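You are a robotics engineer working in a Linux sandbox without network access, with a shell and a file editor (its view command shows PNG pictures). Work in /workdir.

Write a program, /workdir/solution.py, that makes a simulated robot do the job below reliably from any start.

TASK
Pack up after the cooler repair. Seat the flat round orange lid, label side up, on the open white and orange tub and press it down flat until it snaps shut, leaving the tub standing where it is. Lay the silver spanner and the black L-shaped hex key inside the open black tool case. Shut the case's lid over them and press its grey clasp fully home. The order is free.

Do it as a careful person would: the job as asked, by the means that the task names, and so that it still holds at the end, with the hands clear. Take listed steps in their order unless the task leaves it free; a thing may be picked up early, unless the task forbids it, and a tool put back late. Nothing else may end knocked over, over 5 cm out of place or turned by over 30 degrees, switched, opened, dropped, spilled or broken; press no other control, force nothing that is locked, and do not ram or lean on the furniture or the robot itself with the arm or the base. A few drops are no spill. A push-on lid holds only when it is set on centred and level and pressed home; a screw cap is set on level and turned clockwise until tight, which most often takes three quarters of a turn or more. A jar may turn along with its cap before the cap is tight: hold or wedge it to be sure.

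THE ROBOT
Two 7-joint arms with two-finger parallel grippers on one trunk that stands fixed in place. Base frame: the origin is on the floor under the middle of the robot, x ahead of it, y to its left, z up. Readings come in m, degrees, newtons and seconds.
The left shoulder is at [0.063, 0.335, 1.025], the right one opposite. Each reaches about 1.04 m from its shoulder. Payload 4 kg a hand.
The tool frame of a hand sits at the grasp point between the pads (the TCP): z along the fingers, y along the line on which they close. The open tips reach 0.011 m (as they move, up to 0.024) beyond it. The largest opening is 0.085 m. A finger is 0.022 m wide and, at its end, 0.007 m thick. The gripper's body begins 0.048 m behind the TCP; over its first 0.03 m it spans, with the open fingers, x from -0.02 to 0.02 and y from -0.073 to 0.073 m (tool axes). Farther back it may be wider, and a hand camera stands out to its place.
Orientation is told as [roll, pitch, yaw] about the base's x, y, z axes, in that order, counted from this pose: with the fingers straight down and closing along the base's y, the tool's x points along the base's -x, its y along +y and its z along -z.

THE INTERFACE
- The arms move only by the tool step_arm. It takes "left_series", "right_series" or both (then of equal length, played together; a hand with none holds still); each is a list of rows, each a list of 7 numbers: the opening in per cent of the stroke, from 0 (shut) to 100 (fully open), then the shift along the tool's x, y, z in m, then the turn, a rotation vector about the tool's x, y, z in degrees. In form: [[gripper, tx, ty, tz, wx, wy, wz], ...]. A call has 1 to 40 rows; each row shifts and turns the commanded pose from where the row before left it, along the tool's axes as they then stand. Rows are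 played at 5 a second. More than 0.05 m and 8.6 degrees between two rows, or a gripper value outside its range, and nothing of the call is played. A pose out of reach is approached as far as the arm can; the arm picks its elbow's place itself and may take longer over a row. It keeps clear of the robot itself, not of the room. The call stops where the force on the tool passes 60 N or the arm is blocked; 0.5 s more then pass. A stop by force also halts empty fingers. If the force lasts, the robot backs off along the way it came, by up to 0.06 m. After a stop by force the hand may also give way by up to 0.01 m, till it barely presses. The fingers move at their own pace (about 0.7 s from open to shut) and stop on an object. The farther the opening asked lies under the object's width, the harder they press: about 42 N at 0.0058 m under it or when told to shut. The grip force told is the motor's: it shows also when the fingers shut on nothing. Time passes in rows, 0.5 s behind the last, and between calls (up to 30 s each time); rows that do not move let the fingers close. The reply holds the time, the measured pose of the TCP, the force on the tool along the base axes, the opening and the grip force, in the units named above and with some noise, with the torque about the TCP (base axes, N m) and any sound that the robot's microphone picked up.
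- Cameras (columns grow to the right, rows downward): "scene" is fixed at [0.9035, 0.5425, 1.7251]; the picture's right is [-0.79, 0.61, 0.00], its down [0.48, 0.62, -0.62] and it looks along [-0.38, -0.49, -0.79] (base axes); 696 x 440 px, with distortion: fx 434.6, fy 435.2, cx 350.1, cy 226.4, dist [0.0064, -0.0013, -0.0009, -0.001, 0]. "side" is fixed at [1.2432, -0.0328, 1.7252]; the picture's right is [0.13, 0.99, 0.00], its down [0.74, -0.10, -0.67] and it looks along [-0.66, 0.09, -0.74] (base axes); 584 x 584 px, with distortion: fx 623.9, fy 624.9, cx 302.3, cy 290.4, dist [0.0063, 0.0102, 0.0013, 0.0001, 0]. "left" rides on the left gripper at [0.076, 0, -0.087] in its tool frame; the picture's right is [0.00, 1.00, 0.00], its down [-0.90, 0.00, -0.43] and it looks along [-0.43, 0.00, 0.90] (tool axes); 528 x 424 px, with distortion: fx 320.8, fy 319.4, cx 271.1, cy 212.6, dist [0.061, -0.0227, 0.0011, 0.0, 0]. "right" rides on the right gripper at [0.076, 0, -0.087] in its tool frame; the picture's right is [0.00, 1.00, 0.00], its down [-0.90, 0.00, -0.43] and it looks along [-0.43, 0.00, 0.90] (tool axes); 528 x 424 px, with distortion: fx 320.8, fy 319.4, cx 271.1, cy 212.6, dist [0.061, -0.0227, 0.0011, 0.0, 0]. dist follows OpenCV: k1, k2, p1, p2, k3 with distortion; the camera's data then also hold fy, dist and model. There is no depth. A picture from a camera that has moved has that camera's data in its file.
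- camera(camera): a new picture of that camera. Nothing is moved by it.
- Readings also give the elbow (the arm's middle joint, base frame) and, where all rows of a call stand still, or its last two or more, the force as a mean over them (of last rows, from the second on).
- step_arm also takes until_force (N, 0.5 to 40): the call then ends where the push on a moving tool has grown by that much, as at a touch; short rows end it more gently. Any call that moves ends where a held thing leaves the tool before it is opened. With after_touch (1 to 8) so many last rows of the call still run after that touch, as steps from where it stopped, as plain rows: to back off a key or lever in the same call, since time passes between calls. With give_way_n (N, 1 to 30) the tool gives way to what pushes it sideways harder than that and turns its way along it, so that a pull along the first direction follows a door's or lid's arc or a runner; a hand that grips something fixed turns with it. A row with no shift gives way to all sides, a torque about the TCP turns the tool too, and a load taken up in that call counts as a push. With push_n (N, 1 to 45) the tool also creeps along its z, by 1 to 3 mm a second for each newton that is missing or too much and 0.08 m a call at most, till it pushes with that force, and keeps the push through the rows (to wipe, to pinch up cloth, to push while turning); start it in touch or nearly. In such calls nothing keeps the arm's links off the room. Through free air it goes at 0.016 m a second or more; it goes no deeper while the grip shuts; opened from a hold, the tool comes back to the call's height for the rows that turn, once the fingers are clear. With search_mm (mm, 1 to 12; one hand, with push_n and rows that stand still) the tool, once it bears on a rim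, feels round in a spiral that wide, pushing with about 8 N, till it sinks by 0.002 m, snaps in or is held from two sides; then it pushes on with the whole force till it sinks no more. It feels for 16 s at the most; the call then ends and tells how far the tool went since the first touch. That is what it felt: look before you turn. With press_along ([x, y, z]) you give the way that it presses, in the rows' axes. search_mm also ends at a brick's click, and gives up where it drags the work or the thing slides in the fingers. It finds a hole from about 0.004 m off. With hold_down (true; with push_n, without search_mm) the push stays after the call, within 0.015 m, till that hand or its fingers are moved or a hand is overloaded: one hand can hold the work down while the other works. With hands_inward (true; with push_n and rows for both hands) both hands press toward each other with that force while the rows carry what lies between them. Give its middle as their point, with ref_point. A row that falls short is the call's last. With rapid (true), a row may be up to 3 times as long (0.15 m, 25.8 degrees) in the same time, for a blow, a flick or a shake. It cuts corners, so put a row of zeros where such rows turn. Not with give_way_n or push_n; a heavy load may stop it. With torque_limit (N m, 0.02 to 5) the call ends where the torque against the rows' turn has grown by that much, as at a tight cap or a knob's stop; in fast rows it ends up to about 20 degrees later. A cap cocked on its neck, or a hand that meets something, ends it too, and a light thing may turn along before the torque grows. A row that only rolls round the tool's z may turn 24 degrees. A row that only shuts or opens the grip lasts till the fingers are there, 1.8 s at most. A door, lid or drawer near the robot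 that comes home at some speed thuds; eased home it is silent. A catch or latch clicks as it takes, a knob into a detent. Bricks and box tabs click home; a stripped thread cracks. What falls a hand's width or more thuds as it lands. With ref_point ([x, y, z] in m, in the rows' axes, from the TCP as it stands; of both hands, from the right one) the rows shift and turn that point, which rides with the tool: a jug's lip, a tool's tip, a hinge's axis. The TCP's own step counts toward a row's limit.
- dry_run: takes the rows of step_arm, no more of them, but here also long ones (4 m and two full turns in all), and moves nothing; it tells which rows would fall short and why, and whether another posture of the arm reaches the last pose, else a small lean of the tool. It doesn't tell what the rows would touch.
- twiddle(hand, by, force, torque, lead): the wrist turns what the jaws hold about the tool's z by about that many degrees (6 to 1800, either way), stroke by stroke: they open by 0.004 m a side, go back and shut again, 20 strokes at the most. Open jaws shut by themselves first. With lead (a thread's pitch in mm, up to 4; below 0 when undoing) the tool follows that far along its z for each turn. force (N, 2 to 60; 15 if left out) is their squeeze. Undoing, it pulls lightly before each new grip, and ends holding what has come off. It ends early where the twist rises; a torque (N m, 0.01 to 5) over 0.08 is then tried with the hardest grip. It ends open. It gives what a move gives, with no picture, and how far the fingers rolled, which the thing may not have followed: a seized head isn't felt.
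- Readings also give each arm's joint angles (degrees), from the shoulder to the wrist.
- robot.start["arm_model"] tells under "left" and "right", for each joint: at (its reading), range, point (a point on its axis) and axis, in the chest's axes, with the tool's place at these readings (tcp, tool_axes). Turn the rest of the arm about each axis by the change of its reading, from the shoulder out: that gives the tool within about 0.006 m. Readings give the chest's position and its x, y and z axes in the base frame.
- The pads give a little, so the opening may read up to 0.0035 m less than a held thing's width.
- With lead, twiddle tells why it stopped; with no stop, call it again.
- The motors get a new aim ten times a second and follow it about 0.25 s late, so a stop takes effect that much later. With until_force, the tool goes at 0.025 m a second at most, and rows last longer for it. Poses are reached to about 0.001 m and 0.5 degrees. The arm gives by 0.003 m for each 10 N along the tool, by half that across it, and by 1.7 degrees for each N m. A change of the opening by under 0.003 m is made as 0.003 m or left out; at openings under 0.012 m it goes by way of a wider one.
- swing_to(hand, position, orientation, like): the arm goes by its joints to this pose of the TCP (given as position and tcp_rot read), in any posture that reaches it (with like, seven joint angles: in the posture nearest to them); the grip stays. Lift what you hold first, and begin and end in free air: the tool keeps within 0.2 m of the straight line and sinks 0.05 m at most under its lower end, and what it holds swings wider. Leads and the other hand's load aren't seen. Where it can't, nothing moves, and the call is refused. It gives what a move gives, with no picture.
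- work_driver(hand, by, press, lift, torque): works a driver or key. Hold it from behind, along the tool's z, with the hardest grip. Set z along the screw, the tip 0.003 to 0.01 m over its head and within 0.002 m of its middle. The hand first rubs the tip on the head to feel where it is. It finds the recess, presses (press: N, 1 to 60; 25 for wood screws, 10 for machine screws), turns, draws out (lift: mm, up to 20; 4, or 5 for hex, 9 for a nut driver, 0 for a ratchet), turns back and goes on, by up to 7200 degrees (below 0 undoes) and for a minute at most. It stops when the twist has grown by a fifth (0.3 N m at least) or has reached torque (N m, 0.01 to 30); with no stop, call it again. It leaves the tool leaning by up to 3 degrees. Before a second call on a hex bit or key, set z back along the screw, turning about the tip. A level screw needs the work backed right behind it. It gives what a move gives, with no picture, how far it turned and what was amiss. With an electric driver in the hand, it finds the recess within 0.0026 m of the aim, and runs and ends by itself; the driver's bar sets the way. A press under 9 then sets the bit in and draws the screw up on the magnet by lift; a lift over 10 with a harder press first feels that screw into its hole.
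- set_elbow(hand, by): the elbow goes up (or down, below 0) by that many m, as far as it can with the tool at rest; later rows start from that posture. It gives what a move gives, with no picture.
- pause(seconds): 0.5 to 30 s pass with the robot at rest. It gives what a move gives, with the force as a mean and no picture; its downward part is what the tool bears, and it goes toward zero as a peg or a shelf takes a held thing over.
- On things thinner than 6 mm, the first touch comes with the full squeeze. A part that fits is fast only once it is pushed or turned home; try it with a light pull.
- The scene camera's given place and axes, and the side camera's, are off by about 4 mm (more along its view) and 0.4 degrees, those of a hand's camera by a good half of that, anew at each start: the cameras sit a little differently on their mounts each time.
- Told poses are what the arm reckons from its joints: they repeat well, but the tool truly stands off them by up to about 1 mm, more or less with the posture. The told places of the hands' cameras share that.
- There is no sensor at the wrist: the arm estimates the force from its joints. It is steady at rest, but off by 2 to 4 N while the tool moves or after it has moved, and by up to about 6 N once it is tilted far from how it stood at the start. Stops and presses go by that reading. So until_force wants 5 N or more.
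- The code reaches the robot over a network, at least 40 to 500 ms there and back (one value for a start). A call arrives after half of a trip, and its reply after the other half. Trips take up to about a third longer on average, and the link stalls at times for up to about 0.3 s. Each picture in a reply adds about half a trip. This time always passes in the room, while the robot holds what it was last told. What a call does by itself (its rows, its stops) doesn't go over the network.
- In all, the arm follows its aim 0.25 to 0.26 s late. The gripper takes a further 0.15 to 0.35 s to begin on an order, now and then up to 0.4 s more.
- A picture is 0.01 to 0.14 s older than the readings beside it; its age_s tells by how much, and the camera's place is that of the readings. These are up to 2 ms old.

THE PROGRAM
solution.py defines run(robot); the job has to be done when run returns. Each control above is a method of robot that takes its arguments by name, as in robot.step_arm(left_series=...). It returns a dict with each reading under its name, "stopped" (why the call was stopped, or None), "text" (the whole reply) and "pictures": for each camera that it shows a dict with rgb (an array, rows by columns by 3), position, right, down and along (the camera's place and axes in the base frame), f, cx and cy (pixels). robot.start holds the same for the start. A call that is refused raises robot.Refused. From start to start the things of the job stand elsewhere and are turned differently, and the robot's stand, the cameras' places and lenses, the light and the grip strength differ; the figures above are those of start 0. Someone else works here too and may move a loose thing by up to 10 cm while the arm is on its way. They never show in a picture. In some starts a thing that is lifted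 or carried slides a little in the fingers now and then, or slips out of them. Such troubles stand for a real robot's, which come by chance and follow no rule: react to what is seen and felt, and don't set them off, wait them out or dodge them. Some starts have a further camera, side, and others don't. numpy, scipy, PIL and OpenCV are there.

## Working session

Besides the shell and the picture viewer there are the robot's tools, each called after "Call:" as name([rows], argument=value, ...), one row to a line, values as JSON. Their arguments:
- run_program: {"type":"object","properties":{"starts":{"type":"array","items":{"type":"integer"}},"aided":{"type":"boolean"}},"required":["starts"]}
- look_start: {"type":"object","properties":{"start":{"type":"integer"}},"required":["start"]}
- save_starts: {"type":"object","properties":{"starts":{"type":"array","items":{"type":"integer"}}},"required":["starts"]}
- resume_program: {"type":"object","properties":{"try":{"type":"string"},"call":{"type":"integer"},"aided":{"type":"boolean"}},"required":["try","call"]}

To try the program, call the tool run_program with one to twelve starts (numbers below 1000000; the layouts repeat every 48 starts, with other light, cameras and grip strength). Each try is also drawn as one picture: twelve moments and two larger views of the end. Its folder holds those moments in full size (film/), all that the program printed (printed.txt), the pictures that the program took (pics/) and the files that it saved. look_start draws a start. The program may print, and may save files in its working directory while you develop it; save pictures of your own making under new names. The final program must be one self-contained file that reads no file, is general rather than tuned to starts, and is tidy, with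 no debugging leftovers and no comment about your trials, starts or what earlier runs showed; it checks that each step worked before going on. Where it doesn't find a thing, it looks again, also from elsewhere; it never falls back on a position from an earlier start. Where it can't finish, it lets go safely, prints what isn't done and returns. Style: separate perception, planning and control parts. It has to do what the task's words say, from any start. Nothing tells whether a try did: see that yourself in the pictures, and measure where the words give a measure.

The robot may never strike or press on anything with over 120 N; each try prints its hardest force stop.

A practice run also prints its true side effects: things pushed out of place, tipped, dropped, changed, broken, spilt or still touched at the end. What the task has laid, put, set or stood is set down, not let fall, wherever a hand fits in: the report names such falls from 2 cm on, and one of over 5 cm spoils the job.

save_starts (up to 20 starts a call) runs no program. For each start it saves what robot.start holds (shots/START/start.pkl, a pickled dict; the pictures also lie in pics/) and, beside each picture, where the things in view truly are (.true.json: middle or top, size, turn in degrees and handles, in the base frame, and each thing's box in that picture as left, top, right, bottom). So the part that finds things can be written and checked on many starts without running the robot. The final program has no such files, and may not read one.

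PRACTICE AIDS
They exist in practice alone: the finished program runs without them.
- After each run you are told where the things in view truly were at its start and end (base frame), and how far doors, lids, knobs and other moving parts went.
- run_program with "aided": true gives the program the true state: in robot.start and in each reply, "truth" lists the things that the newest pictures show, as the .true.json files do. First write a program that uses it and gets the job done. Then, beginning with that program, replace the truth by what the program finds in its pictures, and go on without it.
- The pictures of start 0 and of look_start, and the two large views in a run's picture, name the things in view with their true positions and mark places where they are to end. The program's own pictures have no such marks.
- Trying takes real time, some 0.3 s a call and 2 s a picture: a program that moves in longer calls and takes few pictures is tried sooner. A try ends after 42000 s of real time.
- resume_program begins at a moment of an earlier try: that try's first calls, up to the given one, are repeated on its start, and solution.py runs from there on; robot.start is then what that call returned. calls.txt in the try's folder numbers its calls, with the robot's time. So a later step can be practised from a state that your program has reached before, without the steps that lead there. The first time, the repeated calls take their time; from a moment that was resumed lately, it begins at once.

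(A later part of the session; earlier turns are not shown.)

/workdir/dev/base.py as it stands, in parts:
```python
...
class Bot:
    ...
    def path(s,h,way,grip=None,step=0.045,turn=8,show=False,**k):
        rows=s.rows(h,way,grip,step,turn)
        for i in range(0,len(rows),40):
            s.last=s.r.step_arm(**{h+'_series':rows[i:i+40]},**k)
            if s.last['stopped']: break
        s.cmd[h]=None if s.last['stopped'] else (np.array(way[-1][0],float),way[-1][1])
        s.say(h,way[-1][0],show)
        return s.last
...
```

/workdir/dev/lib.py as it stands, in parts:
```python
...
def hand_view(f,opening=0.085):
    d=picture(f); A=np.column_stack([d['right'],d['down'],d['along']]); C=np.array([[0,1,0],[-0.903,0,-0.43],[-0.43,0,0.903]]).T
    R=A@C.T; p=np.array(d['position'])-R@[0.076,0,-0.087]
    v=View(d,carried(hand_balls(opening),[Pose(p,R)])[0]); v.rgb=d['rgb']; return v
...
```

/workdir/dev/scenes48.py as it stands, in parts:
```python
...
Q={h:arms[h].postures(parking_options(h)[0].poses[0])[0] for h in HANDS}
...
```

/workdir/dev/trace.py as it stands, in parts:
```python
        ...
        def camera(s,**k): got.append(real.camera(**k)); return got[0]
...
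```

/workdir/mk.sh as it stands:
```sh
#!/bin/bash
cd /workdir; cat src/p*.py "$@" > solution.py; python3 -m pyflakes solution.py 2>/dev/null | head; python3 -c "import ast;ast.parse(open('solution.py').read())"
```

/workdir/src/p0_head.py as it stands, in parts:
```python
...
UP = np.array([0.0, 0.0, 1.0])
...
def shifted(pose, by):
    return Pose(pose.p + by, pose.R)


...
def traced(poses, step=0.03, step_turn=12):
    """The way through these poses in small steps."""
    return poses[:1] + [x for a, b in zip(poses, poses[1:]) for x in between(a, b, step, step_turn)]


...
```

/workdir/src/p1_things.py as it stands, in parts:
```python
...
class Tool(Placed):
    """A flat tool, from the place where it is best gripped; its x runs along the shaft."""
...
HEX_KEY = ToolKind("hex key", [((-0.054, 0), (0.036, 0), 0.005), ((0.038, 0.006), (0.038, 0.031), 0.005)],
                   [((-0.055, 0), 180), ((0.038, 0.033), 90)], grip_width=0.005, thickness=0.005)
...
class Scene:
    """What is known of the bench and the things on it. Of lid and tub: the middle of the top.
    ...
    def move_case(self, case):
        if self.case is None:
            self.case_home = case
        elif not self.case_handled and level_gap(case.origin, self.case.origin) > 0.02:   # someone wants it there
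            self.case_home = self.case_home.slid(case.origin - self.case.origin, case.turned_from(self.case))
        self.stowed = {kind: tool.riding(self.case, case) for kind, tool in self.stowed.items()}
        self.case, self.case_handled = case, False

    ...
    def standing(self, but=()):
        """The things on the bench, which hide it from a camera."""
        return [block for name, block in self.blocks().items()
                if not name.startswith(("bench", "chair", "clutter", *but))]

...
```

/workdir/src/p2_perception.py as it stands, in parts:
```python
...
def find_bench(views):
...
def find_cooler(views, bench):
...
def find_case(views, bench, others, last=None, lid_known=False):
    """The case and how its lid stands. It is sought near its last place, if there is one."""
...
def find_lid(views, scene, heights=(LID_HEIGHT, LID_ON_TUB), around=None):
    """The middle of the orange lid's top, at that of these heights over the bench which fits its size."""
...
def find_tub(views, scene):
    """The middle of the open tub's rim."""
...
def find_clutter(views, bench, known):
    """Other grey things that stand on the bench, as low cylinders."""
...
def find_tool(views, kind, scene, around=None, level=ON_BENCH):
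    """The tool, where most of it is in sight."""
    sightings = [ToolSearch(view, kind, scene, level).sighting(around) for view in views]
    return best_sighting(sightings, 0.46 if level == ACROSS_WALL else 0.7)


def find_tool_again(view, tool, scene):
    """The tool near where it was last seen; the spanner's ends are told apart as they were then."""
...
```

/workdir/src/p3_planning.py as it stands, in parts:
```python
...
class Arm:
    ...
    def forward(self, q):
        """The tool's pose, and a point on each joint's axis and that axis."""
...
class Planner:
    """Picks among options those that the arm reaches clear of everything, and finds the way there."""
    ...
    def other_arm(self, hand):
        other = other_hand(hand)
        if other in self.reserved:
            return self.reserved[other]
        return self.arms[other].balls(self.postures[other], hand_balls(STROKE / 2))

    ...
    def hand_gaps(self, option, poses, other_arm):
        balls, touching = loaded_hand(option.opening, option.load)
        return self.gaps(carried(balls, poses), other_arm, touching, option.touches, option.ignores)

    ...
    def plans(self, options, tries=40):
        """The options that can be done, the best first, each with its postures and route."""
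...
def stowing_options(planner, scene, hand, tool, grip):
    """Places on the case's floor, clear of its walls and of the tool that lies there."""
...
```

```bash
cd /workdir && cat dev/lib.py dev/scenes48.py dev/trace.py; cat tmp/x_seat.py
```

```text
import glob,json,pickle,time,sys,os,warnings
def source(parts='p0 p1 p2 p3'):
    return ''.join(open(glob.glob(f'/workdir/src/{p}_*.py')[0]).read() for p in parts.split())
exec(source())
def picture(f):
    d=json.load(open(f.replace('.png','.json'))); d['rgb']=cv2.imread(f)[...,::-1].copy(); return d
def hand_view(f,opening=0.085):
    d=picture(f); A=np.column_stack([d['right'],d['down'],d['along']]); C=np.array([[0,1,0],[-0.903,0,-0.43],[-0.43,0,0.903]]).T
    R=A@C.T; p=np.array(d['position'])-R@[0.076,0,-0.087]
    v=View(d,carried(hand_balls(opening),[Pose(p,R)])[0]); v.rgb=d['rgb']; return v
def draw(v,blocks=(),pts=(),s=1):
    im=cv2.resize(v.rgb[...,::-1].copy(),None,fx=s,fy=s); m=np.isnan(v.warm); m=cv2.resize(m.astype(np.uint8),None,fx=s,fy=s)>0; im[m]=im[m]//2+(60,0,0)
    for b in blocks:
        uv=(v.pixels(b.corners())+0.5)*s-0.5; cv2.polylines(im,[cv2.convexHull(np.round(np.clip(uv,-3000,3000)*8).astype(np.int32))],True,(0,255,0),1,cv2.LINE_AA,3)
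    for P in pts:
        for u in (v.pixels(np.atleast_2d(P))+0.5)*s-0.5: cv2.circle(im,tuple(np.round(np.clip(u,-3000,3000)*8).astype(int).tolist()),8,(255,255,0),-1,cv2.LINE_AA,3)
    return im
def true_case(T):
    L=T['tool case lid']; f=np.cross([0,0,1],L['axis']); yaw=yaw_of(f)
    if 'tool case clasp' in T: yaw=yaw_of(np.array(T['tool case clasp']['pivot'])-L['pivot'])
    c=np.array(L['pivot'])+0.101*heading(yaw); return Case(c[0],c[1],yaw,L['now'])
def wrap(a,m=360): return (a+m/2)%m-m/2
sys.path.insert(0,'/workdir/dev')
from lay import layout
def true_scene(n):
    T=layout(n); st=pickle.load(open(f'/workdir/shots/{n}/start.pkl','rb')); sc=Scene()
    V=[View(st['pictures'][c],np.zeros((0,4))) for c in st['pictures'] if c not in HANDS]
    if 'lid' in T: lid=np.array(T['lid']['centre'])
    else: lid=max((on_bench(x,y,LID_HEIGHT) for x in np.arange(0.37,0.58,0.05) for y in(0.22,0.27,0.32)),key=lambda c:max(climb(lambda p:label_agreement(v,c+[*p,0]),(0,0),(0.004,0.004),1)[1] for v in V))
    lid[2]=BENCH+LID_HEIGHT; sc.lid=lid; sc.bench=Bench(lid[0]-0.09,lid[1]+0.33,0); sc.cooler=Cooler(*(sc.bench.origin[:2]+[0.606,-0.935]),16)
    sc.case=true_case(T); sc.tub=on_bench(*T['hand cleaner tub']['centre'][:2],TUB_HEIGHT); sc.clutter=[upright_cylinder(on_bench(lid[0]+0.41,lid[1]+0.09),0.07,0.05)]
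    for k in(SPANNER,HEX_KEY):
        t=T[k.name]; c=np.array(t['centre'])+(yawed(t['yaw'])@[0.007,-0.0155,0] if k is HEX_KEY else 0); sc.tools[k]=Tool(k,c[0],c[1],t['yaw'])
    return st,sc
def tool_sighting(view,kind,scene,around,level): return ToolSearch(view,kind,scene,level).sighting(around)
exec(open('/workdir/dev/lib.py').read())
warnings.simplefilter('ignore')
exec(source('p4').split('class Body')[0])
def plain(x):
    if isinstance(x,(Placed,Block,Scene)): return ('obj',type(x).__name__,plain(vars(x)))
    if isinstance(x,ToolKind): return ('kind',x.name)
    if isinstance(x,dict): return ('dict',[(plain(k),plain(v)) for k,v in x.items()])
    if isinstance(x,list): return [plain(v) for v in x]
    return x
def unplain(x):
    if isinstance(x,tuple) and x and isinstance(x[0],str):
        if x[0]=='obj':
            o=object.__new__(globals()[x[1]]); vars(o).update(unplain(x[2])); return o
        if x[0]=='kind': return {k.name:k for k in TOOLS}[x[1]]
        if x[0]=='dict': return {unplain(k):unplain(v) for k,v in x[1]}
    if isinstance(x,list): return [unplain(v) for v in x]
    return x
def scene48(n):
    f=f'/workdir/tmp/scene48_{n}.pkl'
    if os.path.exists(f): return unplain(pickle.load(open(f,'rb')))
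    d=glob.glob(f'/workdir/runs/06[2-5]_start{192+n}')[0]
    fs=[f for f in sorted(glob.glob(d+'/pics/*t.png')) if not os.path.basename(f).startswith('000')][:3]
    V=[hand_view(f) for f in fs]; sc=Scene(); sc.bench=find_bench(V); sc.cooler=find_cooler(V,sc.bench)
    sc.move_case(find_case(V,sc.bench,sc.standing())); sc.lid=find_lid(V,sc); sc.tub=find_tub(V,sc)
    sc.tools={k:t for k in TOOLS for t in [find_tool(V,k,sc)] if t}; sc.clutter=find_clutter(V,sc.bench,sc.standing())
    pickle.dump(plain(sc),open(f,'wb')); return sc
st=pickle.load(open('/workdir/shots/3/start.pkl','rb')); arms={h:Arm(st,h) for h in HANDS}
Q={h:arms[h].postures(parking_options(h)[0].poses[0])[0] for h in HANDS}
def placing_of(pl,sc,tool,plan,placing=stowing_options):
    later=pl.supposing(plan.hand,plan.postures[-1]); return later.best(placing(later,sc,plan.hand,tool,plan.poses[1]))


# ---- development tracing
import json as _json, pickle as _pickle, time as _time, traceback as _tb, sys as _sys
_log=open('trace.txt','w'); _views=[]; _T={}; _n=[0]
def _where():
    return '<'.join([f.name for f in _tb.extract_stack()[:-2] if f.name not in('play','follow','run','<module>','attempt','_run','_run_code','_run_module_as_main')][::-1][:3])
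def _brief(reply):
    o=''
    for t in reply.get('truth',[]):
        k=t['name']+(' body' if t['name']=='tool case' and 'top' not in t else ''); v=[t.get(x) for x in('centre','yaw','tilt','now') if x in t]
        if k not in _T or str(_T[k][0])!=str(v): o+=f' | {k[-9:]} {v}'.replace(', ',' ')
        _T[k]=(v,t)
    return o
_note=Body.note
def _traced_note(self,reply):
    old=self.readings; _note(self,reply); _n[0]+=1
    h=max(HANDS,key=lambda h:np.abs(np.subtract(reply[h+'_joint angles'],old[h+'_joint angles'])).sum()+1000*abs(reply[h+'_grip_width']-old[h+'_grip_width']))
    print(_n[0],f"{reply['clock']:.0f}",_where(),h[0],reply[h+'_position'],'F',reply[h+'_wrist_force'],'w',reply[h+'_grip_width'],(reply['stopped'] or '')[:70],re.findall(r'heard: .*',reply['text']) or '',_brief(reply),file=_log,flush=True)
Body.note=_traced_note
_vinit=View.__init__
def _traced_view(station,camera):
    self=station.body; real=self.robot; got=[]
    class Spy:
        Refused=real.Refused
        def camera(s,**k): got.append(real.camera(**k)); return got[0]
    def init(v,picture,*a): _vinit(v,picture,*a); got[1:]=a[:1]
    self.robot=Spy(); View.__init__=init
    try: v=_view(station,camera)
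    finally: self.robot=real; View.__init__=_vinit
    _n[0]+=1; print(_n[0],"VIEW",len(_views),camera,_where()[:30],_brief(got[0]),file=_log,flush=True)
    _views.append(dict(call=_n[0],camera=camera,where=_where(),balls=got[1],eye=v.eye,truth={k:x[1] for k,x in _T.items()},seen=[t['name'] for t in got[0].get('truth',[])])); _pickle.dump(_views,open('views.pkl','wb'))
    return v
_view=Station.view; Station.view=_traced_view
def _show(x):
    if isinstance(x,Placed): return f"{x.origin[:2].round(4)} {wrapped(x.yaw):.1f} {getattr(x,'opening','')}{'?' if getattr(x,'opening_in_doubt',0) else ''}{getattr(x,'level','')}"
    if isinstance(x,Mount): return f'{(x.shift*1000).round(1)} {x.quality:.2f}'
    if isinstance(x,Option): return f"{x.hand} {x.cost:.2f} "+str({k:np.round(v,2).tolist() for k,v in vars(x).items() if k in('leans','lean','side','back','off_middle','slant')})
    return str(np.round(x,4)) if isinstance(x,np.ndarray) else str(x)[:80]
def _spy(name):
    f=globals()[name]
    def g(*a,**k):
        t=_time.process_time(); r=f(*a,**k); print('     ',name,_show(r),f'{_time.process_time()-t:.1f}s',file=_log,flush=True); return r
    globals()[name]=g
for _f in [n for n in list(globals()) if n.startswith(('find_','plan_')) and n not in('find_border','find_circle','find_mount','find_lying_lid')]: _spy(_f)
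def _plain(x):
    if isinstance(x,(Placed,Block,Scene)): return ('obj',type(x).__name__,_plain(vars(x)))
    if isinstance(x,ToolKind): return ('kind',x.name)
    if isinstance(x,dict): return ('dict',[(_plain(k),_plain(v)) for k,v in x.items()])
    if isinstance(x,list): return [_plain(v) for v in x]
    return x
_withdraw=Station.withdraw; _dumps=[]
def _traced_withdraw(self):
    print('      SETBACK',len(_dumps),_sys.exc_info()[1],file=_log,flush=True)
    _dumps.append((_plain(self.scene),{h:self.body.posture(h) for h in HANDS})); _pickle.dump(_dumps,open('scenes.pkl','wb')); _withdraw(self)
Station.withdraw=_traced_withdraw
_hl=has_left
def has_left(before,after,case):
    r=_hl(before,after,case)
    if r: print('      has_left',file=_log,flush=True)
    return r


def run(robot):
    st = Station(robot); body, scene = st.body, st.scene
    hand = "left"; R = body.aims[hand].R
    scene.bench = Bench(0.38, 0.65, 0)
    tub = on_bench(0.612, 0.4075, TUB_HEIGHT); scene.tub = tub
    middle = on_bench(*tub[:2], LID_ON_TUB); hover = body.aims[hand]
    def look():
        body.move(hand, [hover]); body.grip(hand, STROKE)
        lid = find_lid([st.view(hand)], scene, [LID_ON_TUB], tub); body.grip(hand, 0)
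        return lid
    def drag(lid, goal, at, depth):
        way = unit((goal - lid) * (1, 1, 0))
        come_down_on(body, hand, tip_on(lid + at * way, R), "lid", 0.02)
        draw_along(body, hand, (goal - lid) * (1, 1, 0), depth)
        body.ease_off(hand, 0.02 * UP)
    def push(lid, goal):
        way = unit((goal - lid) * (1, 1, 0))
        half = np.abs(way @ R[:, :2]) @ (FINGER_HALF_WIDTH, FINGER_END)
        a = tip_on(on_bench(*(lid - (LID_RADIUS + half + 0.008) * way)[:2], TUB_HEIGHT - 0.002), R)
        b = tip_on(on_bench(*(goal - (LID_RADIUS + half - 0.001) * way)[:2], TUB_HEIGHT - 0.002), R)
        body.move(hand, [shifted(a, 0.025 * UP), a], body.SLOW)
        body.follow(hand, [b], 0.002, until_force=8)
        body.move(hand, [a, shifted(a, 0.03 * UP)], body.SLOW)
    lid = look(); print("start", (1000 * (lid - tub)[:2]).round(1))
    for what, goal, *args in PLAN:
        (drag if what == "drag" else push)(lid, middle + np.array([*goal, 0]) / 1000, *args)
        lid = look(); print(what, goal, args, "->", (1000 * (lid - tub)[:2]).round(1))


PLAN = [("drag", (0, -18), 0, 0.003), ("drag", (0, -8), 0, 0.003), ("drag", (15, -10), 0, 0.003), ("push", (5, -5)),
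        ("drag", (20, -20), 0, 0.003), ("drag", (4, -4), 0, 0.003), ("drag", (0, 0), 0, 0.003), ("push", (0, 0))]
```

```bash
cd /workdir && python3 - <<'E'
import re,glob
calls=[l.split() for l in open('runs/080_start300/calls.txt') if l[0].isdigit()]
cams=[c for c in calls if c[3]=='camera']
fs=sorted(f for f in glob.glob('runs/080_start300/pics/*.png') if '/000_' not in f)
sel=[]
for c,f in zip(cams,fs):
    if 64<=int(c[0])<=160: print(c[0],c[1],f.split('/')[-1])
E
cat mont.py
```

```text
64 157.1 078_left.png
65 157.6 079_right.png
66 160.3 080_scene.png
67 160.7 081_side.png
70 187.4 085_right.png
81 213.2 098_left.png
82 213.6 099_right.png
83 216.6 100_scene.png
84 217.0 101_side.png
87 235.5 105_right.png
98 262.1 117_left.png
99 262.7 118_right.png
100 265.6 119_scene.png
101 266.1 120_side.png
105 274.3 124_right.png
118 295.0 138_left.png
119 295.4 139_right.png
120 297.4 140_scene.png
121 297.8 141_side.png
125 305.4 145_right.png
132 317.6 153_scene.png
133 318.0 154_side.png
136 324.4 157_scene.png
137 324.8 158_side.png
138 325.3 159_scene.png
139 325.6 160_side.png
142 329.7 163_scene.png
143 330.1 164_side.png
151 350.6 173_left.png
152 351.0 174_right.png
153 353.8 175_scene.png
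154 354.2 176_side.png
158 360.3 180_left.png
import cv2,numpy as np,sys
def mont(files,out,cols=3,scale=1.0):
    ims=[cv2.imread(f) for f in files]
    h=max(i.shape[0] for i in ims); w=max(i.shape[1] for i in ims)
    rows=(len(ims)+cols-1)//cols
    M=np.zeros((rows*h,cols*w,3),np.uint8)
    for k,(i,f) in enumerate(zip(ims,files)):
        cv2.putText(i,f[-32:],(3,14),0,0.5,(0,255,0),1)
        M[k//cols*h:k//cols*h+i.shape[0],k%cols*w:k%cols*w+i.shape[1]]=i
    if scale!=1: M=cv2.resize(M,None,fx=scale,fy=scale,interpolation=cv2.INTER_AREA if scale<1 else cv2.INTER_CUBIC)
    cv2.imwrite(out,M)
if __name__=='__main__':
    mont(sys.argv[4:],sys.argv[1],int(sys.argv[2]),float(sys.argv[3]))
```

```bash
cd /workdir && d=runs/080_start300/pics; python3 mont.py tmp/m.png 3 0.75 $d/085_right.png $d/105_right.png $d/124_right.png $d/145_right.png $d/141_side.png $d/154_side.png $d/158_side.png $d/164_side.png $d/176_side.png
```

```text
(no output)
```

View /workdir/tmp/m.png

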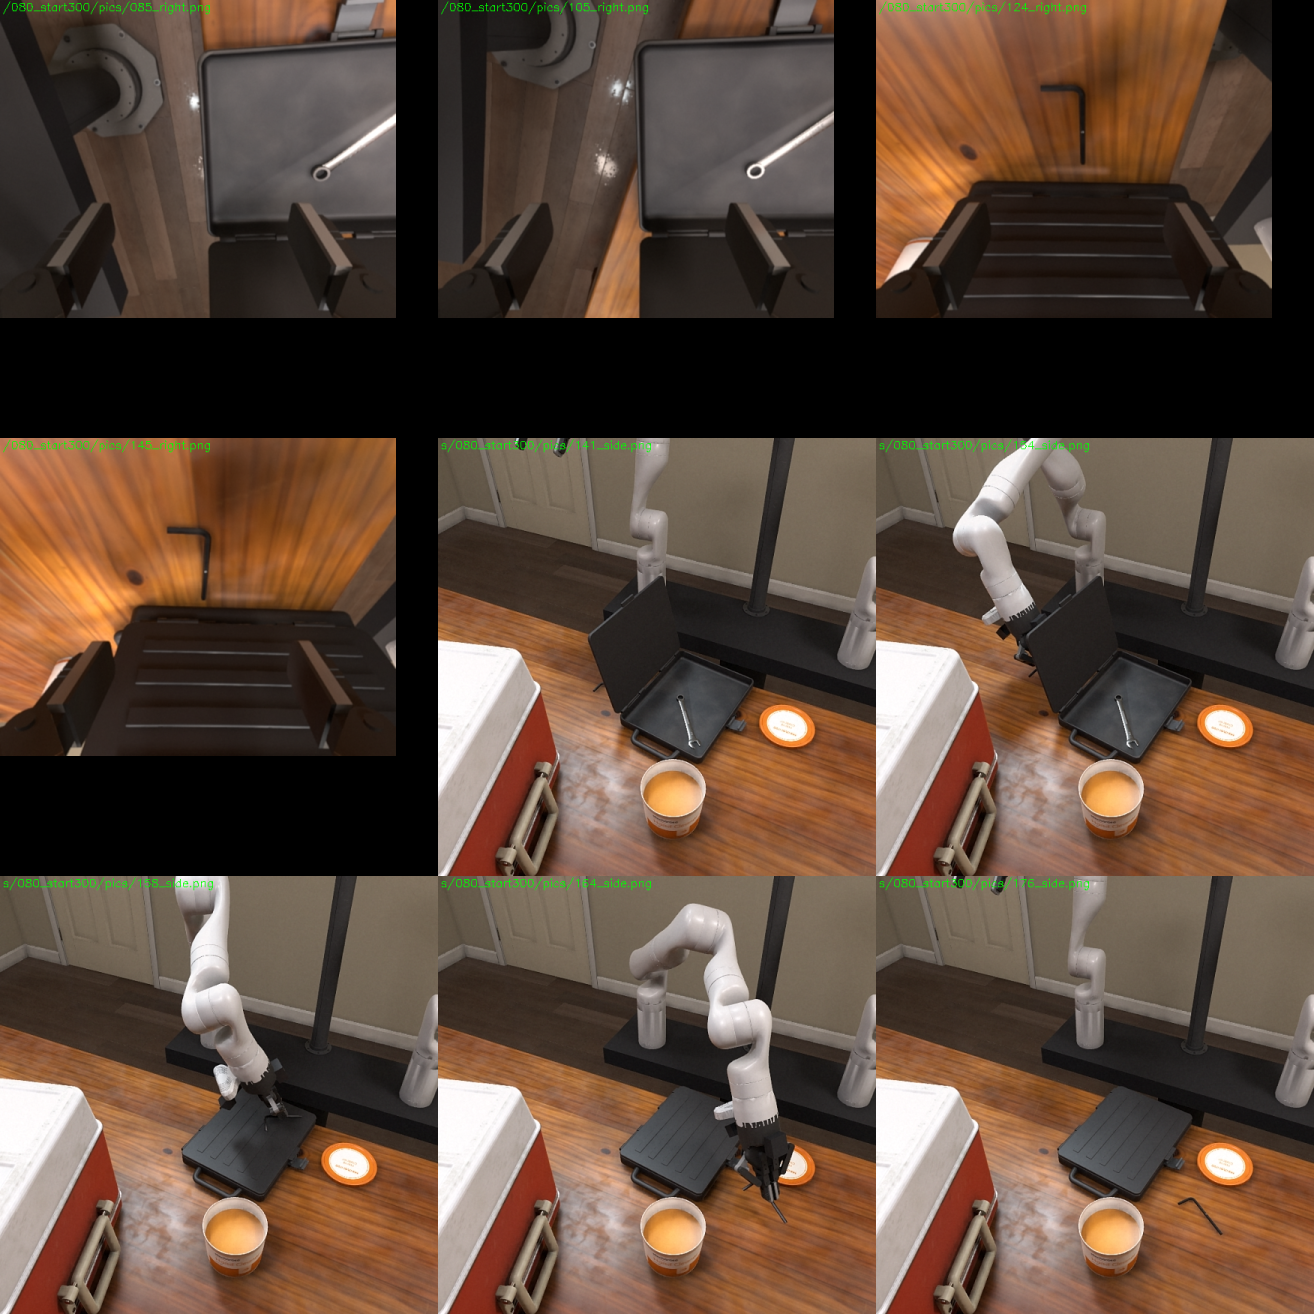

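```bash
cd /workdir && cat > tmp/x_show.py <<'E'


def run(robot):
    s = robot.start
    for k in s:
        if k.startswith('right') or k in ('clock','stopped'): print(k, s[k])
    for cam in ('scene','side','right'):
        r = robot.camera(camera=cam)
        for t in r.get('truth', []):
            if 'case' in t['name'] or 'key' in t['name']: print(cam, {k:v for k,v in t.items() if k not in ('box','size')})
E
./mk.sh tmp/x_show.py
```

```text
(no output)
```

Call:
resume_program(try="080_start300", call=131, aided=true)

```text
start 300: the program ran to its end; ended at 319 s after 3 calls; force stops 0; side effects: case key is still touched; picture: runs/083_start300/film.png
truly, at the start (base frame, m): hand cleaner tub middle [0.805, 0.082, 0.925], turned 122.0 degrees; spanner middle [0.629, -0.462, 0.883], turned -63.0 degrees; tool case top [0.548, 0.009, 0.884], turned 89.0 degrees; hex key middle [0.544, -0.173, 0.882], turned -94.0 degrees; tool case lid middle [0.547, -0.097, 1.01], turned to 92.1 degrees (shut 0.0, open 105.0); tool case clasp middle [0.549, 0.127, 0.889], turned to 75.0 degrees (shut 0.0, open 75.0); lid middle [0.52, 0.22, 0.885], turned -90.0 degrees; tool case middle [0.566, 0.012, 0.893], turned 89.0 degrees
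truly, at the end (base frame, m): hand cleaner tub middle [0.805, 0.082, 0.925], turned 122.0 degrees; spanner middle [0.598, 0.023, 0.887], turned 37.0 degrees; tool case top [0.551, 0.007, 0.884], turned 83.0 degrees; hex key middle [0.594, -0.162, 0.93], turned -96.0 degrees; tool case lid middle [0.534, -0.12, 1.006], turned to 105.0 degrees (shut 0.0, open 105.0); tool case clasp middle [0.566, 0.124, 0.889], turned to 75.0 degrees (shut 0.0, open 75.0); tool case middle [0.569, 0.008, 0.893], turned 83.0 degrees; plain end carrying handle middle [0.951, -0.097, 0.942], turned to -0.0 degrees (shut 0.0, open 168.0); lid middle [0.52, 0.22, 0.885], turned -90.0 degrees
truly, parts that move: tool case lid turns from 0 (shut) to 105 (open) degrees: 92.1 at the start, 92.1 to 105 on the way, 105 at the end; tool case clasp turns from 0 (shut) to 75 (open) degrees: 75 at the start, 75 to 75 on the way, 75 at the end; cooler latch turns from 0 (shut) to 90 (open) degrees: -0 at the start, -0 to -0 on the way, -0 at the end; cooler lid turns from 0 (shut) to 100 (open) degrees: -0 at the start, -0 to -0 on the way, -0 at the end; plain end carrying handle turns from 0 (shut) to 168 (open) degrees: -0 at the start, -0 to -0 on the way, -0 at the end
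grip_force 25.2
right_joint angles [3.7, 32.8, 3.4, 85.6, -33.8, 62.9, -80.1]
right_elbow [0.2879, -0.3213, 1.3781]
right joints allow a turn about the tool's z of [110.0, -330.0]
scene {'name': 'tool case', 'top': [0.551, 0.007, 0.884], 'yaw': 83.0}
scene {'name': 'hex key', 'centre': [0.594, -0.162, 0.93], 'yaw': -96.0, 'tilt': 0, 'foot_top_z': [0.928, 0.933], 'handles': [[0.58, -0.151, 0.93]]}
scene {'name': 'tool case lid', 'centre': [0.534, -0.12, 1.006], 'handles': [[0.531, -0.147, 1.108]], 'moves': 'turns', 'axis': [0.99, -0.13, 0.0], 'pivot': [0.538, -0.093, 0.908], 'now': 105.0, 'shut_open': [0.0, 105.0]}
scene {'name': 'tool case clasp', 'centre': [0.566, 0.124, 0.889], 'handles': [[0.568, 0.137, 0.891]], 'moves': 'turns', 'axis': [-0.99, 0.13, 0.0], 'pivot': [0.564, 0.11, 0.892], 'now': 75.0, 'shut_open': [0.0, 75.0]}
scene {'name': 'tool case', 'centre': [0.569, 0.008, 0.893], 'yaw': 83.0, 'tilt': 0, 'foot_top_z': [0.88, 0.906]}
side {'name': 'tool case', 'top': [0.551, 0.007, 0.884], 'yaw': 83.0}
side {'name': 'hex key', 'centre': [0.594, -0.162, 0.93], 'yaw': -96.0, 'tilt': 0, 'foot_top_z': [0.928, 0.933], 'handles': [[0.58, -0.151, 0.93]]}
side {'name': 'tool case lid', 'centre': [0.534, -0.12, 1.006], 'handles': [[0.531, -0.147, 1.108]], 'moves': 'turns', 'axis': [0.99, -0.13, 0.0], 'pivot': [0.538, -0.093, 0.908], 'now': 105.0, 'shut_open': [0.0, 105.0]}
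side {'name': 'tool case clasp', 'centre': [0.566, 0.124, 0.889], 'handles': [[0.568, 0.137, 0.891]], 'moves': 'turns', 'axis': [-0.99, 0.13, 0.0], 'pivot': [0.564, 0.11, 0.892], 'now': 75.0, 'shut_open': [0.0, 75.0]}
side {'name': 'tool case', 'centre': [0.569, 0.008, 0.893], 'yaw': 83.0, 'tilt': 0, 'foot_top_z': [0.88, 0.906]}
right {'name': 'tool case', 'top': [0.551, 0.007, 0.884], 'yaw': 83.0}
right {'name': 'hex key', 'centre': [0.594, -0.162, 0.93], 'yaw': -96.0, 'tilt': 0, 'foot_top_z': [0.928, 0.933], 'handles': [[0.58, -0.151, 0.93]]}
right {'name': 'tool case lid', 'centre': [0.534, -0.12, 1.006], 'handles': [[0.531, -0.147, 1.108]], 'moves': 'turns', 'axis': [0.99, -0.13, 0.0], 'pivot': [0.538, -0.093, 0.908], 'now': 105.0, 'shut_open': [0.0, 105.0]}
right {'name': 'tool case clasp', 'centre': [0.566, 0.124, 0.889], 'handles': [[0.568, 0.137, 0.891]], 'moves': 'turns', 'axis': [-0.99, 0.13, 0.0], 'pivot': [0.564, 0.11, 0.892], 'now': 75.0, 'shut_open': [0.0, 75.0]}
right {'name': 'tool case', 'centre': [0.569, 0.008, 0.893], 'yaw': 83.0, 'tilt': 0, 'foot_top_z': [0.88, 0.906]}
```

```bash
cd /workdir && cat runs/083_start300/printed.txt | head -8; sed -n 215,420p src/p2_perception.py
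```

```text
stopped None
clock 317.2
right_position [0.5781, -0.1705, 0.9554]
right_tcp_rot [0.1, -28.0, 84.6]
right_wrist_force [0.4, 0.6, 2.2]
right_moment [-0.48, -0.05, 0.12]
right_grip_width 0.006
right_grip_force 25.2
    return max((climb(score, x, steps) for x in likely), key=itemgetter(1))[0]


def find_cooler(views, bench):
    evidence, red_points = [], []
    for view in views:
        coloured = np.clip(2 * view.thinned(view.warm) - 0.6, 0, 1)
        weights = np.nan_to_num(coloured * np.clip(view.thinned(view.crimson) / 0.12, -1, 1))
        weights *= bench.holds(view.ground())
        evidence.append(weights)
        red_points.append(view.ground(0.05)[weights > 0.6])
    red_points = np.vstack(red_points)
    if len(red_points) < 100:
        return None
    x, y, _ = np.median(red_points, axis=0)
    starts = itertools.product(x + np.arange(-0.06, 0.25, 0.06), y + np.arange(-0.24, 0.25, 0.06),
                               range(-90, 90, 15))
    return Cooler(*fit_silhouette(views, evidence, lambda p: [Cooler(*p).red_part()], starts, (0.03, 0.03, 6)))


# ---------------------------------------------------------------- tool case

def case_evidence(view, bench):
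    """For each thinned pixel: 1 if it is black as the case is, -1 if it is wood."""
    black = np.clip(np.minimum(0.42 - view.thinned(view.warm), 0.88 - view.thinned(view.tint)) / 0.15, -1, 1)
    too_pale = np.clip((view.thinned(view.pale) - 0.75) / 0.1, 0, 1)
    black = np.where(black > 0, black * (1 - too_pale) * bench.holds(view.ground()), black)
    return np.nan_to_num(black)


def block_outline(view, block, spacing):
    """Points on those edges of a block that bound it in the picture, and the outward direction at each."""
    points, outward = [np.zeros((0, 3))], [np.zeros((0, 3))]
    eye = (view.eye - block.centre) @ block.axes
    for along in range(3):
        i, j = (along + 1) % 3, (along + 2) % 3
        length = block.half[along] - spacing
        for a, b in itertools.product((1, -1), repeat=2):
            if length > 0 and (a * eye[i] > block.half[i]) != (b * eye[j] > block.half[j]):
                off = a * block.half[i] * block.axes[:, i] + b * block.half[j] * block.axes[:, j]
                spots = np.linspace(-length, length, int(2 * length / spacing) + 1)
                normal = unit(np.cross(block.axes[:, along], view.eye - block.centre - off))
                points.append(block.centre + off + np.outer(spots, block.axes[:, along]))
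                outward.append(np.tile(normal * np.sign(normal @ off), (len(spots), 1)))
    return np.vstack(points), np.vstack(outward)


def outline_agreement(view, tint, block, spacing, gap):
    """How well the picture shows something grey inside the block's outline, and wood outside."""
    points, outward = block_outline(view, block, spacing)
    inside, outside = view.sample(tint, np.stack([points - gap * outward, points + gap * outward]))
    return agreement(outside - inside, 0.5).sum()


def fit_case_outline(views, case):
    """The case moved a little, so that its edges meet those in the pictures; and how well they do."""
    tints = [view.without(view.tint, case.lids() if case.opening else [], 0.006) for view in views]
    pose = (*case.origin[:2], case.yaw)
    for gap in (0.008, 0.004, 0.002):
        def score(p):
            moved = case.put(*p)
            met = sum(outline_agreement(view, tint, block, spacing, max(gap, 1.5 * view.pixel_size(case.origin)))
                      for view, tint in zip(views, tints) for block, spacing in moved.outlined())
            return met - (moved.moved_from(case) / 0.01) ** 2

        pose, quality = climb(score, pose, (gap, gap, 300 * gap), 2)
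    return case.put(*pose), quality


def find_case(views, bench, others, last=None, lid_known=False):
    """The case and how its lid stands. It is sought near its last place, if there is one."""
    evidence = []
    for view in views:
        weights = case_evidence(view, bench)
        evidence.append(np.where(view.silhouette(others), np.minimum(weights, 0), weights))
    if last is None:
        dark = np.vstack([view.ground(0.03)[ndimage.binary_erosion(weights > 0.5, iterations=4)]
                          for view, weights in zip(views, evidence)])
        if len(dark) < 50:
            return None
        centre, yaws = np.median(dark, axis=0), range(0, 360, 20)
    else:
        centre, yaws = last.origin, last.yaw + np.array([-25, 0, 25])

    def under(shell):
        return np.concatenate([weights[view.silhouette(shell)] for view, weights in zip(views, evidence)])

    def covered(case):
        if lid_known and case.opening:      # seen edge-on from close by, each degree of the lid tells
            return max((under([case.tray(), case.lid(end)]) for end in np.linspace(*Case.STAYS_OPEN, 11)), key=np.sum)
        return under(case.shell())

    def fit(opening, free):
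        def case_at(p):
            return Case(*p[:3], np.clip(p[3], *Case.STAYS_OPEN) if free else opening)

        shifts = np.arange(-0.1, 0.11, 0.05)
        starts = itertools.product(centre[0] + shifts, centre[1] + shifts, yaws, [opening])
        return case_at(fit_silhouette(views, evidence, lambda p: case_at(p).shell(), starts, (0.02, 0.02, 8, 6 * free)))

    if lid_known:
        rough = fit(last.opening, False)
        case, quality = fit_case_outline(views, last.put(*rough.origin[:2], rough.yaw))
        unmoved, unmoved_quality = fit_case_outline(views, last)
        if unmoved_quality > 0.7 * quality and covered(unmoved).sum() > 0.85 * covered(case).sum():
            case = unmoved
    else:
        favour_shut = 1.08 if last is not None and last.opening == 0 else 0.8   # a lid seen edge-on hardly shows
        case = max(fit(97, True), fit(0, False),
                   key=lambda found: covered(found).sum() * (1 if found.opening else favour_shut))
        case, _ = fit_case_outline(views, case)
        if case.opening:
            upright, laid_back = (covered(Case(*case.origin[:2], case.yaw, end)).sum() for end in Case.STAYS_OPEN)
            case.opening_in_doubt = covered(case).sum() - min(upright, laid_back) < 70
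    black = covered(case)
    return case if black.sum() > max(250, (0.6 if lid_known else 0.7) * np.abs(black).sum()) else None


# ---------------------------------------------------------------- round things

RING = heading(np.arange(0, 360, 10))


def disc_agreement(view, image, radius, centres):
    """How well the image shows a disc of this radius, lighter than what is round it, at these centres."""
    gap = 1.5 * view.pixel_size(centres.reshape(-1, 3).mean(0))
    radii = np.array([radius - gap, radius + gap]).reshape(2, *[1] * (centres.ndim + 1))
    inside, outside = view.sample(image, centres[..., None, :] + RING * radii)
    return agreement(inside - outside, 0.5).mean(-1)


def label_agreement(view, centres):
    """How well the picture shows the lid's white label, with orange round it, at these centres."""
    return disc_agreement(view, view.pale - 0.5 * view.warm, LABEL_RADIUS, centres)


def rim_agreement(view, centres):
    """How well the picture shows the tub's white rim, against the wood or against the paste."""
    gap = 1.3 * view.pixel_size(centres.reshape(-1, 3).mean(0))
    radii = np.array([TUB_RADIUS - gap, TUB_RADIUS + gap, TUB_RADIUS - 0.002 + gap, TUB_RADIUS - 0.002 - gap])
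    rim, wood, wall, paste = view.sample(view.pale, centres[..., None, :] + RING * radii.reshape(
        4, *[1] * (centres.ndim + 1)))
    facing = RING @ unit(view.eye - centres.reshape(-1, 3).mean(0)) > 0.25
    return agreement(np.where(facing, wall - paste, rim - wood), 0.25).mean(-1)


def find_circle(view, image, agree, radius, height, accept, around=None):
    """The best place at this height for a round thing that accept bears out, and its quality."""
    step = 0.004
    grid = work_area(height, step, around, reach=0.1)
    edges = np.nan_to_num(np.hypot(*np.gradient(view.sample(image, grid))))
    ring = cv2.circle(np.zeros((35, 35), np.float32), (17, 17), int(round(radius / step)), 1)
    votes = cv2.filter2D(np.minimum(edges, 0.1).astype(np.float32), -1, ring)
    found = [(on_bench(0, 0, height), 0.0)]
    for centre in itertools.islice(filter(accept, (grid[index] for index in peaks(votes, 80, 5))), 6):
        place, quality = climb(lambda p: agree(view, on_bench(*p, height)), centre[:2], (0.003, 0.003), 4)
        if accept(on_bench(*place, height)):
            found.append((on_bench(*place, height), quality))
    return max(found, key=itemgetter(1))


def disc_mean(view, image, centre, radii):
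    values = view.sample(image, centre + RING * np.reshape(radii, (-1, 1, 1)))
    return np.nanmean(values) if np.isfinite(values).mean() > 0.4 else np.nan


def has_room(scene, centre):
    """Whether a tub or lid can stand here; the cooler has round stickers."""
    return scene.cooler is None or scene.cooler.red_part().distance(centre) > 0.045


def best_sighting(sightings, least):
    thing, quality = max(sightings, key=itemgetter(1))
    return thing if quality > least else None


def find_lid(views, scene, heights=(LID_HEIGHT, LID_ON_TUB), around=None):
    """The middle of the orange lid's top, at that of these heights over the bench which fits its size."""
    def sighting(view, height):
        def accept(centre):
            return (has_room(scene, centre)
                    and disc_mean(view, view.pale, centre, [0.02, 0.03]) > 0.85
                    and disc_mean(view, view.tint, centre, [0.02, 0.03]) < 0.37
                    and disc_mean(view, view.warm, centre, [0.047, 0.052]) > 0.65
                    and disc_mean(view, view.bright, centre, [0.047, 0.052]) > 1.05)

        return find_circle(view, view.pale, label_agreement, LABEL_RADIUS, height, accept, around)

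    least = 0.62 if around is None else 0.45
    return best_sighting(itertools.starmap(sighting, itertools.product(views, heights)), least)


def find_upturned_lid(views, scene, around=None):
    """The same for a lid that lies on the bench with its label down: an orange disc, brighter than the wood."""
    def sighting(view):
        image = view.without(1.2 * view.bright + 0.6 * view.warm, scene.standing(but=("lid",)))

        def accept(centre):
            return (disc_mean(view, view.tint, centre, [0.02, 0.03]) > 0.3
                    and disc_mean(view, view.bright, centre, [0.02, 0.035, 0.05]) > 1.1)

        return find_circle(view, image, lambda _, centres: disc_agreement(view, image, LID_RADIUS, centres),
                           LID_RADIUS, LID_HEIGHT, accept, around)

    return best_sighting(map(sighting, views), 0.55)
```

```bash
cd /workdir && cat > tmp/t_300.py <<'E'
exec(open('/workdir/dev/scenes48.py').read())
d='/workdir/runs/080_start300/pics/'
fs=[f for f in sorted(glob.glob(d+'*t.png')) if not os.path.basename(f).startswith('000')][:3]
V=[hand_view(f) for f in fs]; sc=Scene(); sc.bench=find_bench(V); sc.cooler=find_cooler(V,sc.bench)
sc.move_case(find_case(V,sc.bench,sc.standing())); sc.lid=find_lid(V,sc); sc.tub=find_tub(V,sc)
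sc.clutter=find_clutter(V,sc.bench,sc.standing())
show=lambda c:(c.origin[:2].round(3),round(c.yaw,1),getattr(c,'opening',''),getattr(c,'opening_in_doubt',''))
print('start',show(sc.case))
for a,b in (('078_left','079_right'),('098_left','099_right'),('117_left','118_right'),('138_left','139_right'),('173_left','174_right')):
    V=[hand_view(d+a+'.png'),hand_view(d+b+'.png')]
    c=find_case(V,sc.bench,sc.standing(but=('case','clasp','tub','lid')),sc.case); sc.move_case(c)
    t=find_tool(V,HEX_KEY,sc)
    print(a,show(c),t and show(t))
    if a.startswith('138'): keep=copy.deepcopy(sc)
sc=keep; t=find_tool_again(hand_view(d+'145_right.png'),Tool(HEX_KEY,0.585,-0.16,-96),sc); print(show(t))
q=np.radians([3.7, 32.8, 3.4, 85.6, -33.8, 62.9, -80.1]); pl=Planner(arms,sc,{'left':Q['left'],'right':q})
now=arms['right'].forward(q)[0]; print(now.p)
grip=shifted(now,-0.048*UP)
for plan in itertools.islice(pl.plans(stowing_options(pl,sc,'right',t,grip)),3):
    print(plan.cost,plan.risk); 
    for p in plan.poses: print('  ',p.p.round(3),p.R[:,2].round(2))
    g=pl.hand_gaps(plan,traced(plan.poses),pl.other_arm('right')); print(dict(zip(['arm']+list(pl.blocks),g.min(1).round(3))))
E
python3 tmp/t_300.py
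```

```text
start (array([0.545, 0.01 ]), np.float64(88.7), np.float64(91.75), np.False_)
078_left (array([0.546, 0.012]), np.float64(84.6), np.float64(105.0), np.False_) None
098_left (array([0.549, 0.007]), np.float64(107.6), np.float64(105.0), np.False_) None
117_left (array([0.546, 0.01 ]), np.float64(81.1), np.float64(105.0), np.False_) None
138_left (array([0.549, 0.012]), np.float64(82.9), np.float64(105.0), np.False_) (array([ 0.578, -0.166]), np.float64(265.0), '', '')
173_left (array([0.551, 0.012]), np.float64(83.6), np.float64(96.25), np.True_) (array([0.65 , 0.213]), np.float64(233.5), '', '')
(array([ 0.58 , -0.165]), np.float64(264.2), '', '')
[ 0.57782848 -0.16985474  0.95570648]
2.8483806476775024 1.3728258171830396
   [ 0.578 -0.17   0.956] [ 0.04  0.47 -0.88]
   [ 0.578 -0.17   0.956] [ 0.04  0.47 -0.88]
   [ 0.581 -0.215  0.956] [ 0.07  0.47 -0.88]
   [ 0.581 -0.215  1.173] [ 0.17  0.44 -0.88]
   [0.591 0.019 1.173] [ 0.28  0.38 -0.88]
   [0.591 0.019 0.956] [ 0.36  0.3  -0.88]
   [0.591 0.019 0.912] [ 0.36  0.3  -0.88]
   [0.591 0.019 0.956] [ 0.36  0.3  -0.88]
   [ 0.562 -0.005  1.026] [ 0.36  0.3  -0.88]
{'arm': np.float64(0.297), 'clutter 0': np.float64(0.302), 'clutter 1': np.float64(0.519), 'bench': np.float64(0.035), 'chair': np.float64(0.491), 'cooler': np.float64(0.146), 'cooler handles': np.float64(0.231), 'cooler latch': np.float64(0.224), 'case': np.float64(0.009), 'case handle': np.float64(0.064), 'clasp': np.float64(0.065), 'case lid': np.float64(-0.011), 'tub': np.float64(0.097), 'lid': np.float64(0.123), 'pole': np.float64(0.405), 'platform': np.float64(0.352), 'left shoulder': np.float64(0.474), 'right shoulder': np.float64(0.394)}
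2.9351240849667066 1.4594523197154283
   [ 0.578 -0.17   0.956] [ 0.04  0.47 -0.88]
   [ 0.511 -0.191  0.956] [ 0.04  0.47 -0.88]
   [ 0.581 -0.215  0.956] [ 0.08  0.46 -0.88]
   [ 0.581 -0.215  1.173] [ 0.18  0.43 -0.88]
   [0.591 0.019 1.173] [ 0.28  0.38 -0.88]
   [0.591 0.019 0.956] [ 0.36  0.3  -0.88]
   [0.591 0.019 0.912] [ 0.36  0.3  -0.88]
   [0.591 0.019 0.956] [ 0.36  0.3  -0.88]
   [ 0.562 -0.005  1.026] [ 0.36  0.3  -0.88]
{'arm': np.float64(0.297), 'clutter 0': np.float64(0.302), 'clutter 1': np.float64(0.52), 'bench': np.float64(0.035), 'chair': np.float64(0.491), 'cooler': np.float64(0.146), 'cooler handles': np.float64(0.231), 'cooler latch': np.float64(0.225), 'case': np.float64(0.009), 'case handle': np.float64(0.064), 'clasp': np.float64(0.065), 'case lid': np.float64(-0.011), 'tub': np.float64(0.097), 'lid': np.float64(0.123), 'pole': np.float64(0.405), 'platform': np.float64(0.352), 'left shoulder': np.float64(0.474), 'right shoulder': np.float64(0.332)}
3.1171696822168506 1.5215398510636617
   [ 0.578 -0.17   0.956] [ 0.04  0.47 -0.88]
   [ 0.578 -0.17   0.956] [ 0.04  0.47 -0.88]
   [ 0.581 -0.215  0.956] [ 0.07  0.47 -0.88]
   [ 0.581 -0.215  1.173] [ 0.17  0.44 -0.88]
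   [0.576 0.021 1.173] [ 0.28  0.38 -0.88]
   [0.576 0.021 0.956] [ 0.36  0.3  -0.88]
   [0.576 0.021 0.912] [ 0.36  0.3  -0.88]
   [0.576 0.021 0.956] [ 0.36  0.3  -0.88]
   [ 0.547 -0.003  1.026] [ 0.36  0.3  -0.88]
{'arm': np.float64(0.291), 'clutter 0': np.float64(0.312), 'clutter 1': np.float64(0.519), 'bench': np.float64(0.035), 'chair': np.float64(0.489), 'cooler': np.float64(0.146), 'cooler handles': np.float64(0.231), 'cooler latch': np.float64(0.224), 'case': np.float64(0.009), 'case handle': np.float64(0.078), 'clasp': np.float64(0.065), 'case lid': np.float64(-0.011), 'tub': np.float64(0.112), 'lid': np.float64(0.119), 'pole': np.float64(0.39), 'platform': np.float64(0.339), 'left shoulder': np.float64(0.461), 'right shoulder': np.float64(0.387)}
```

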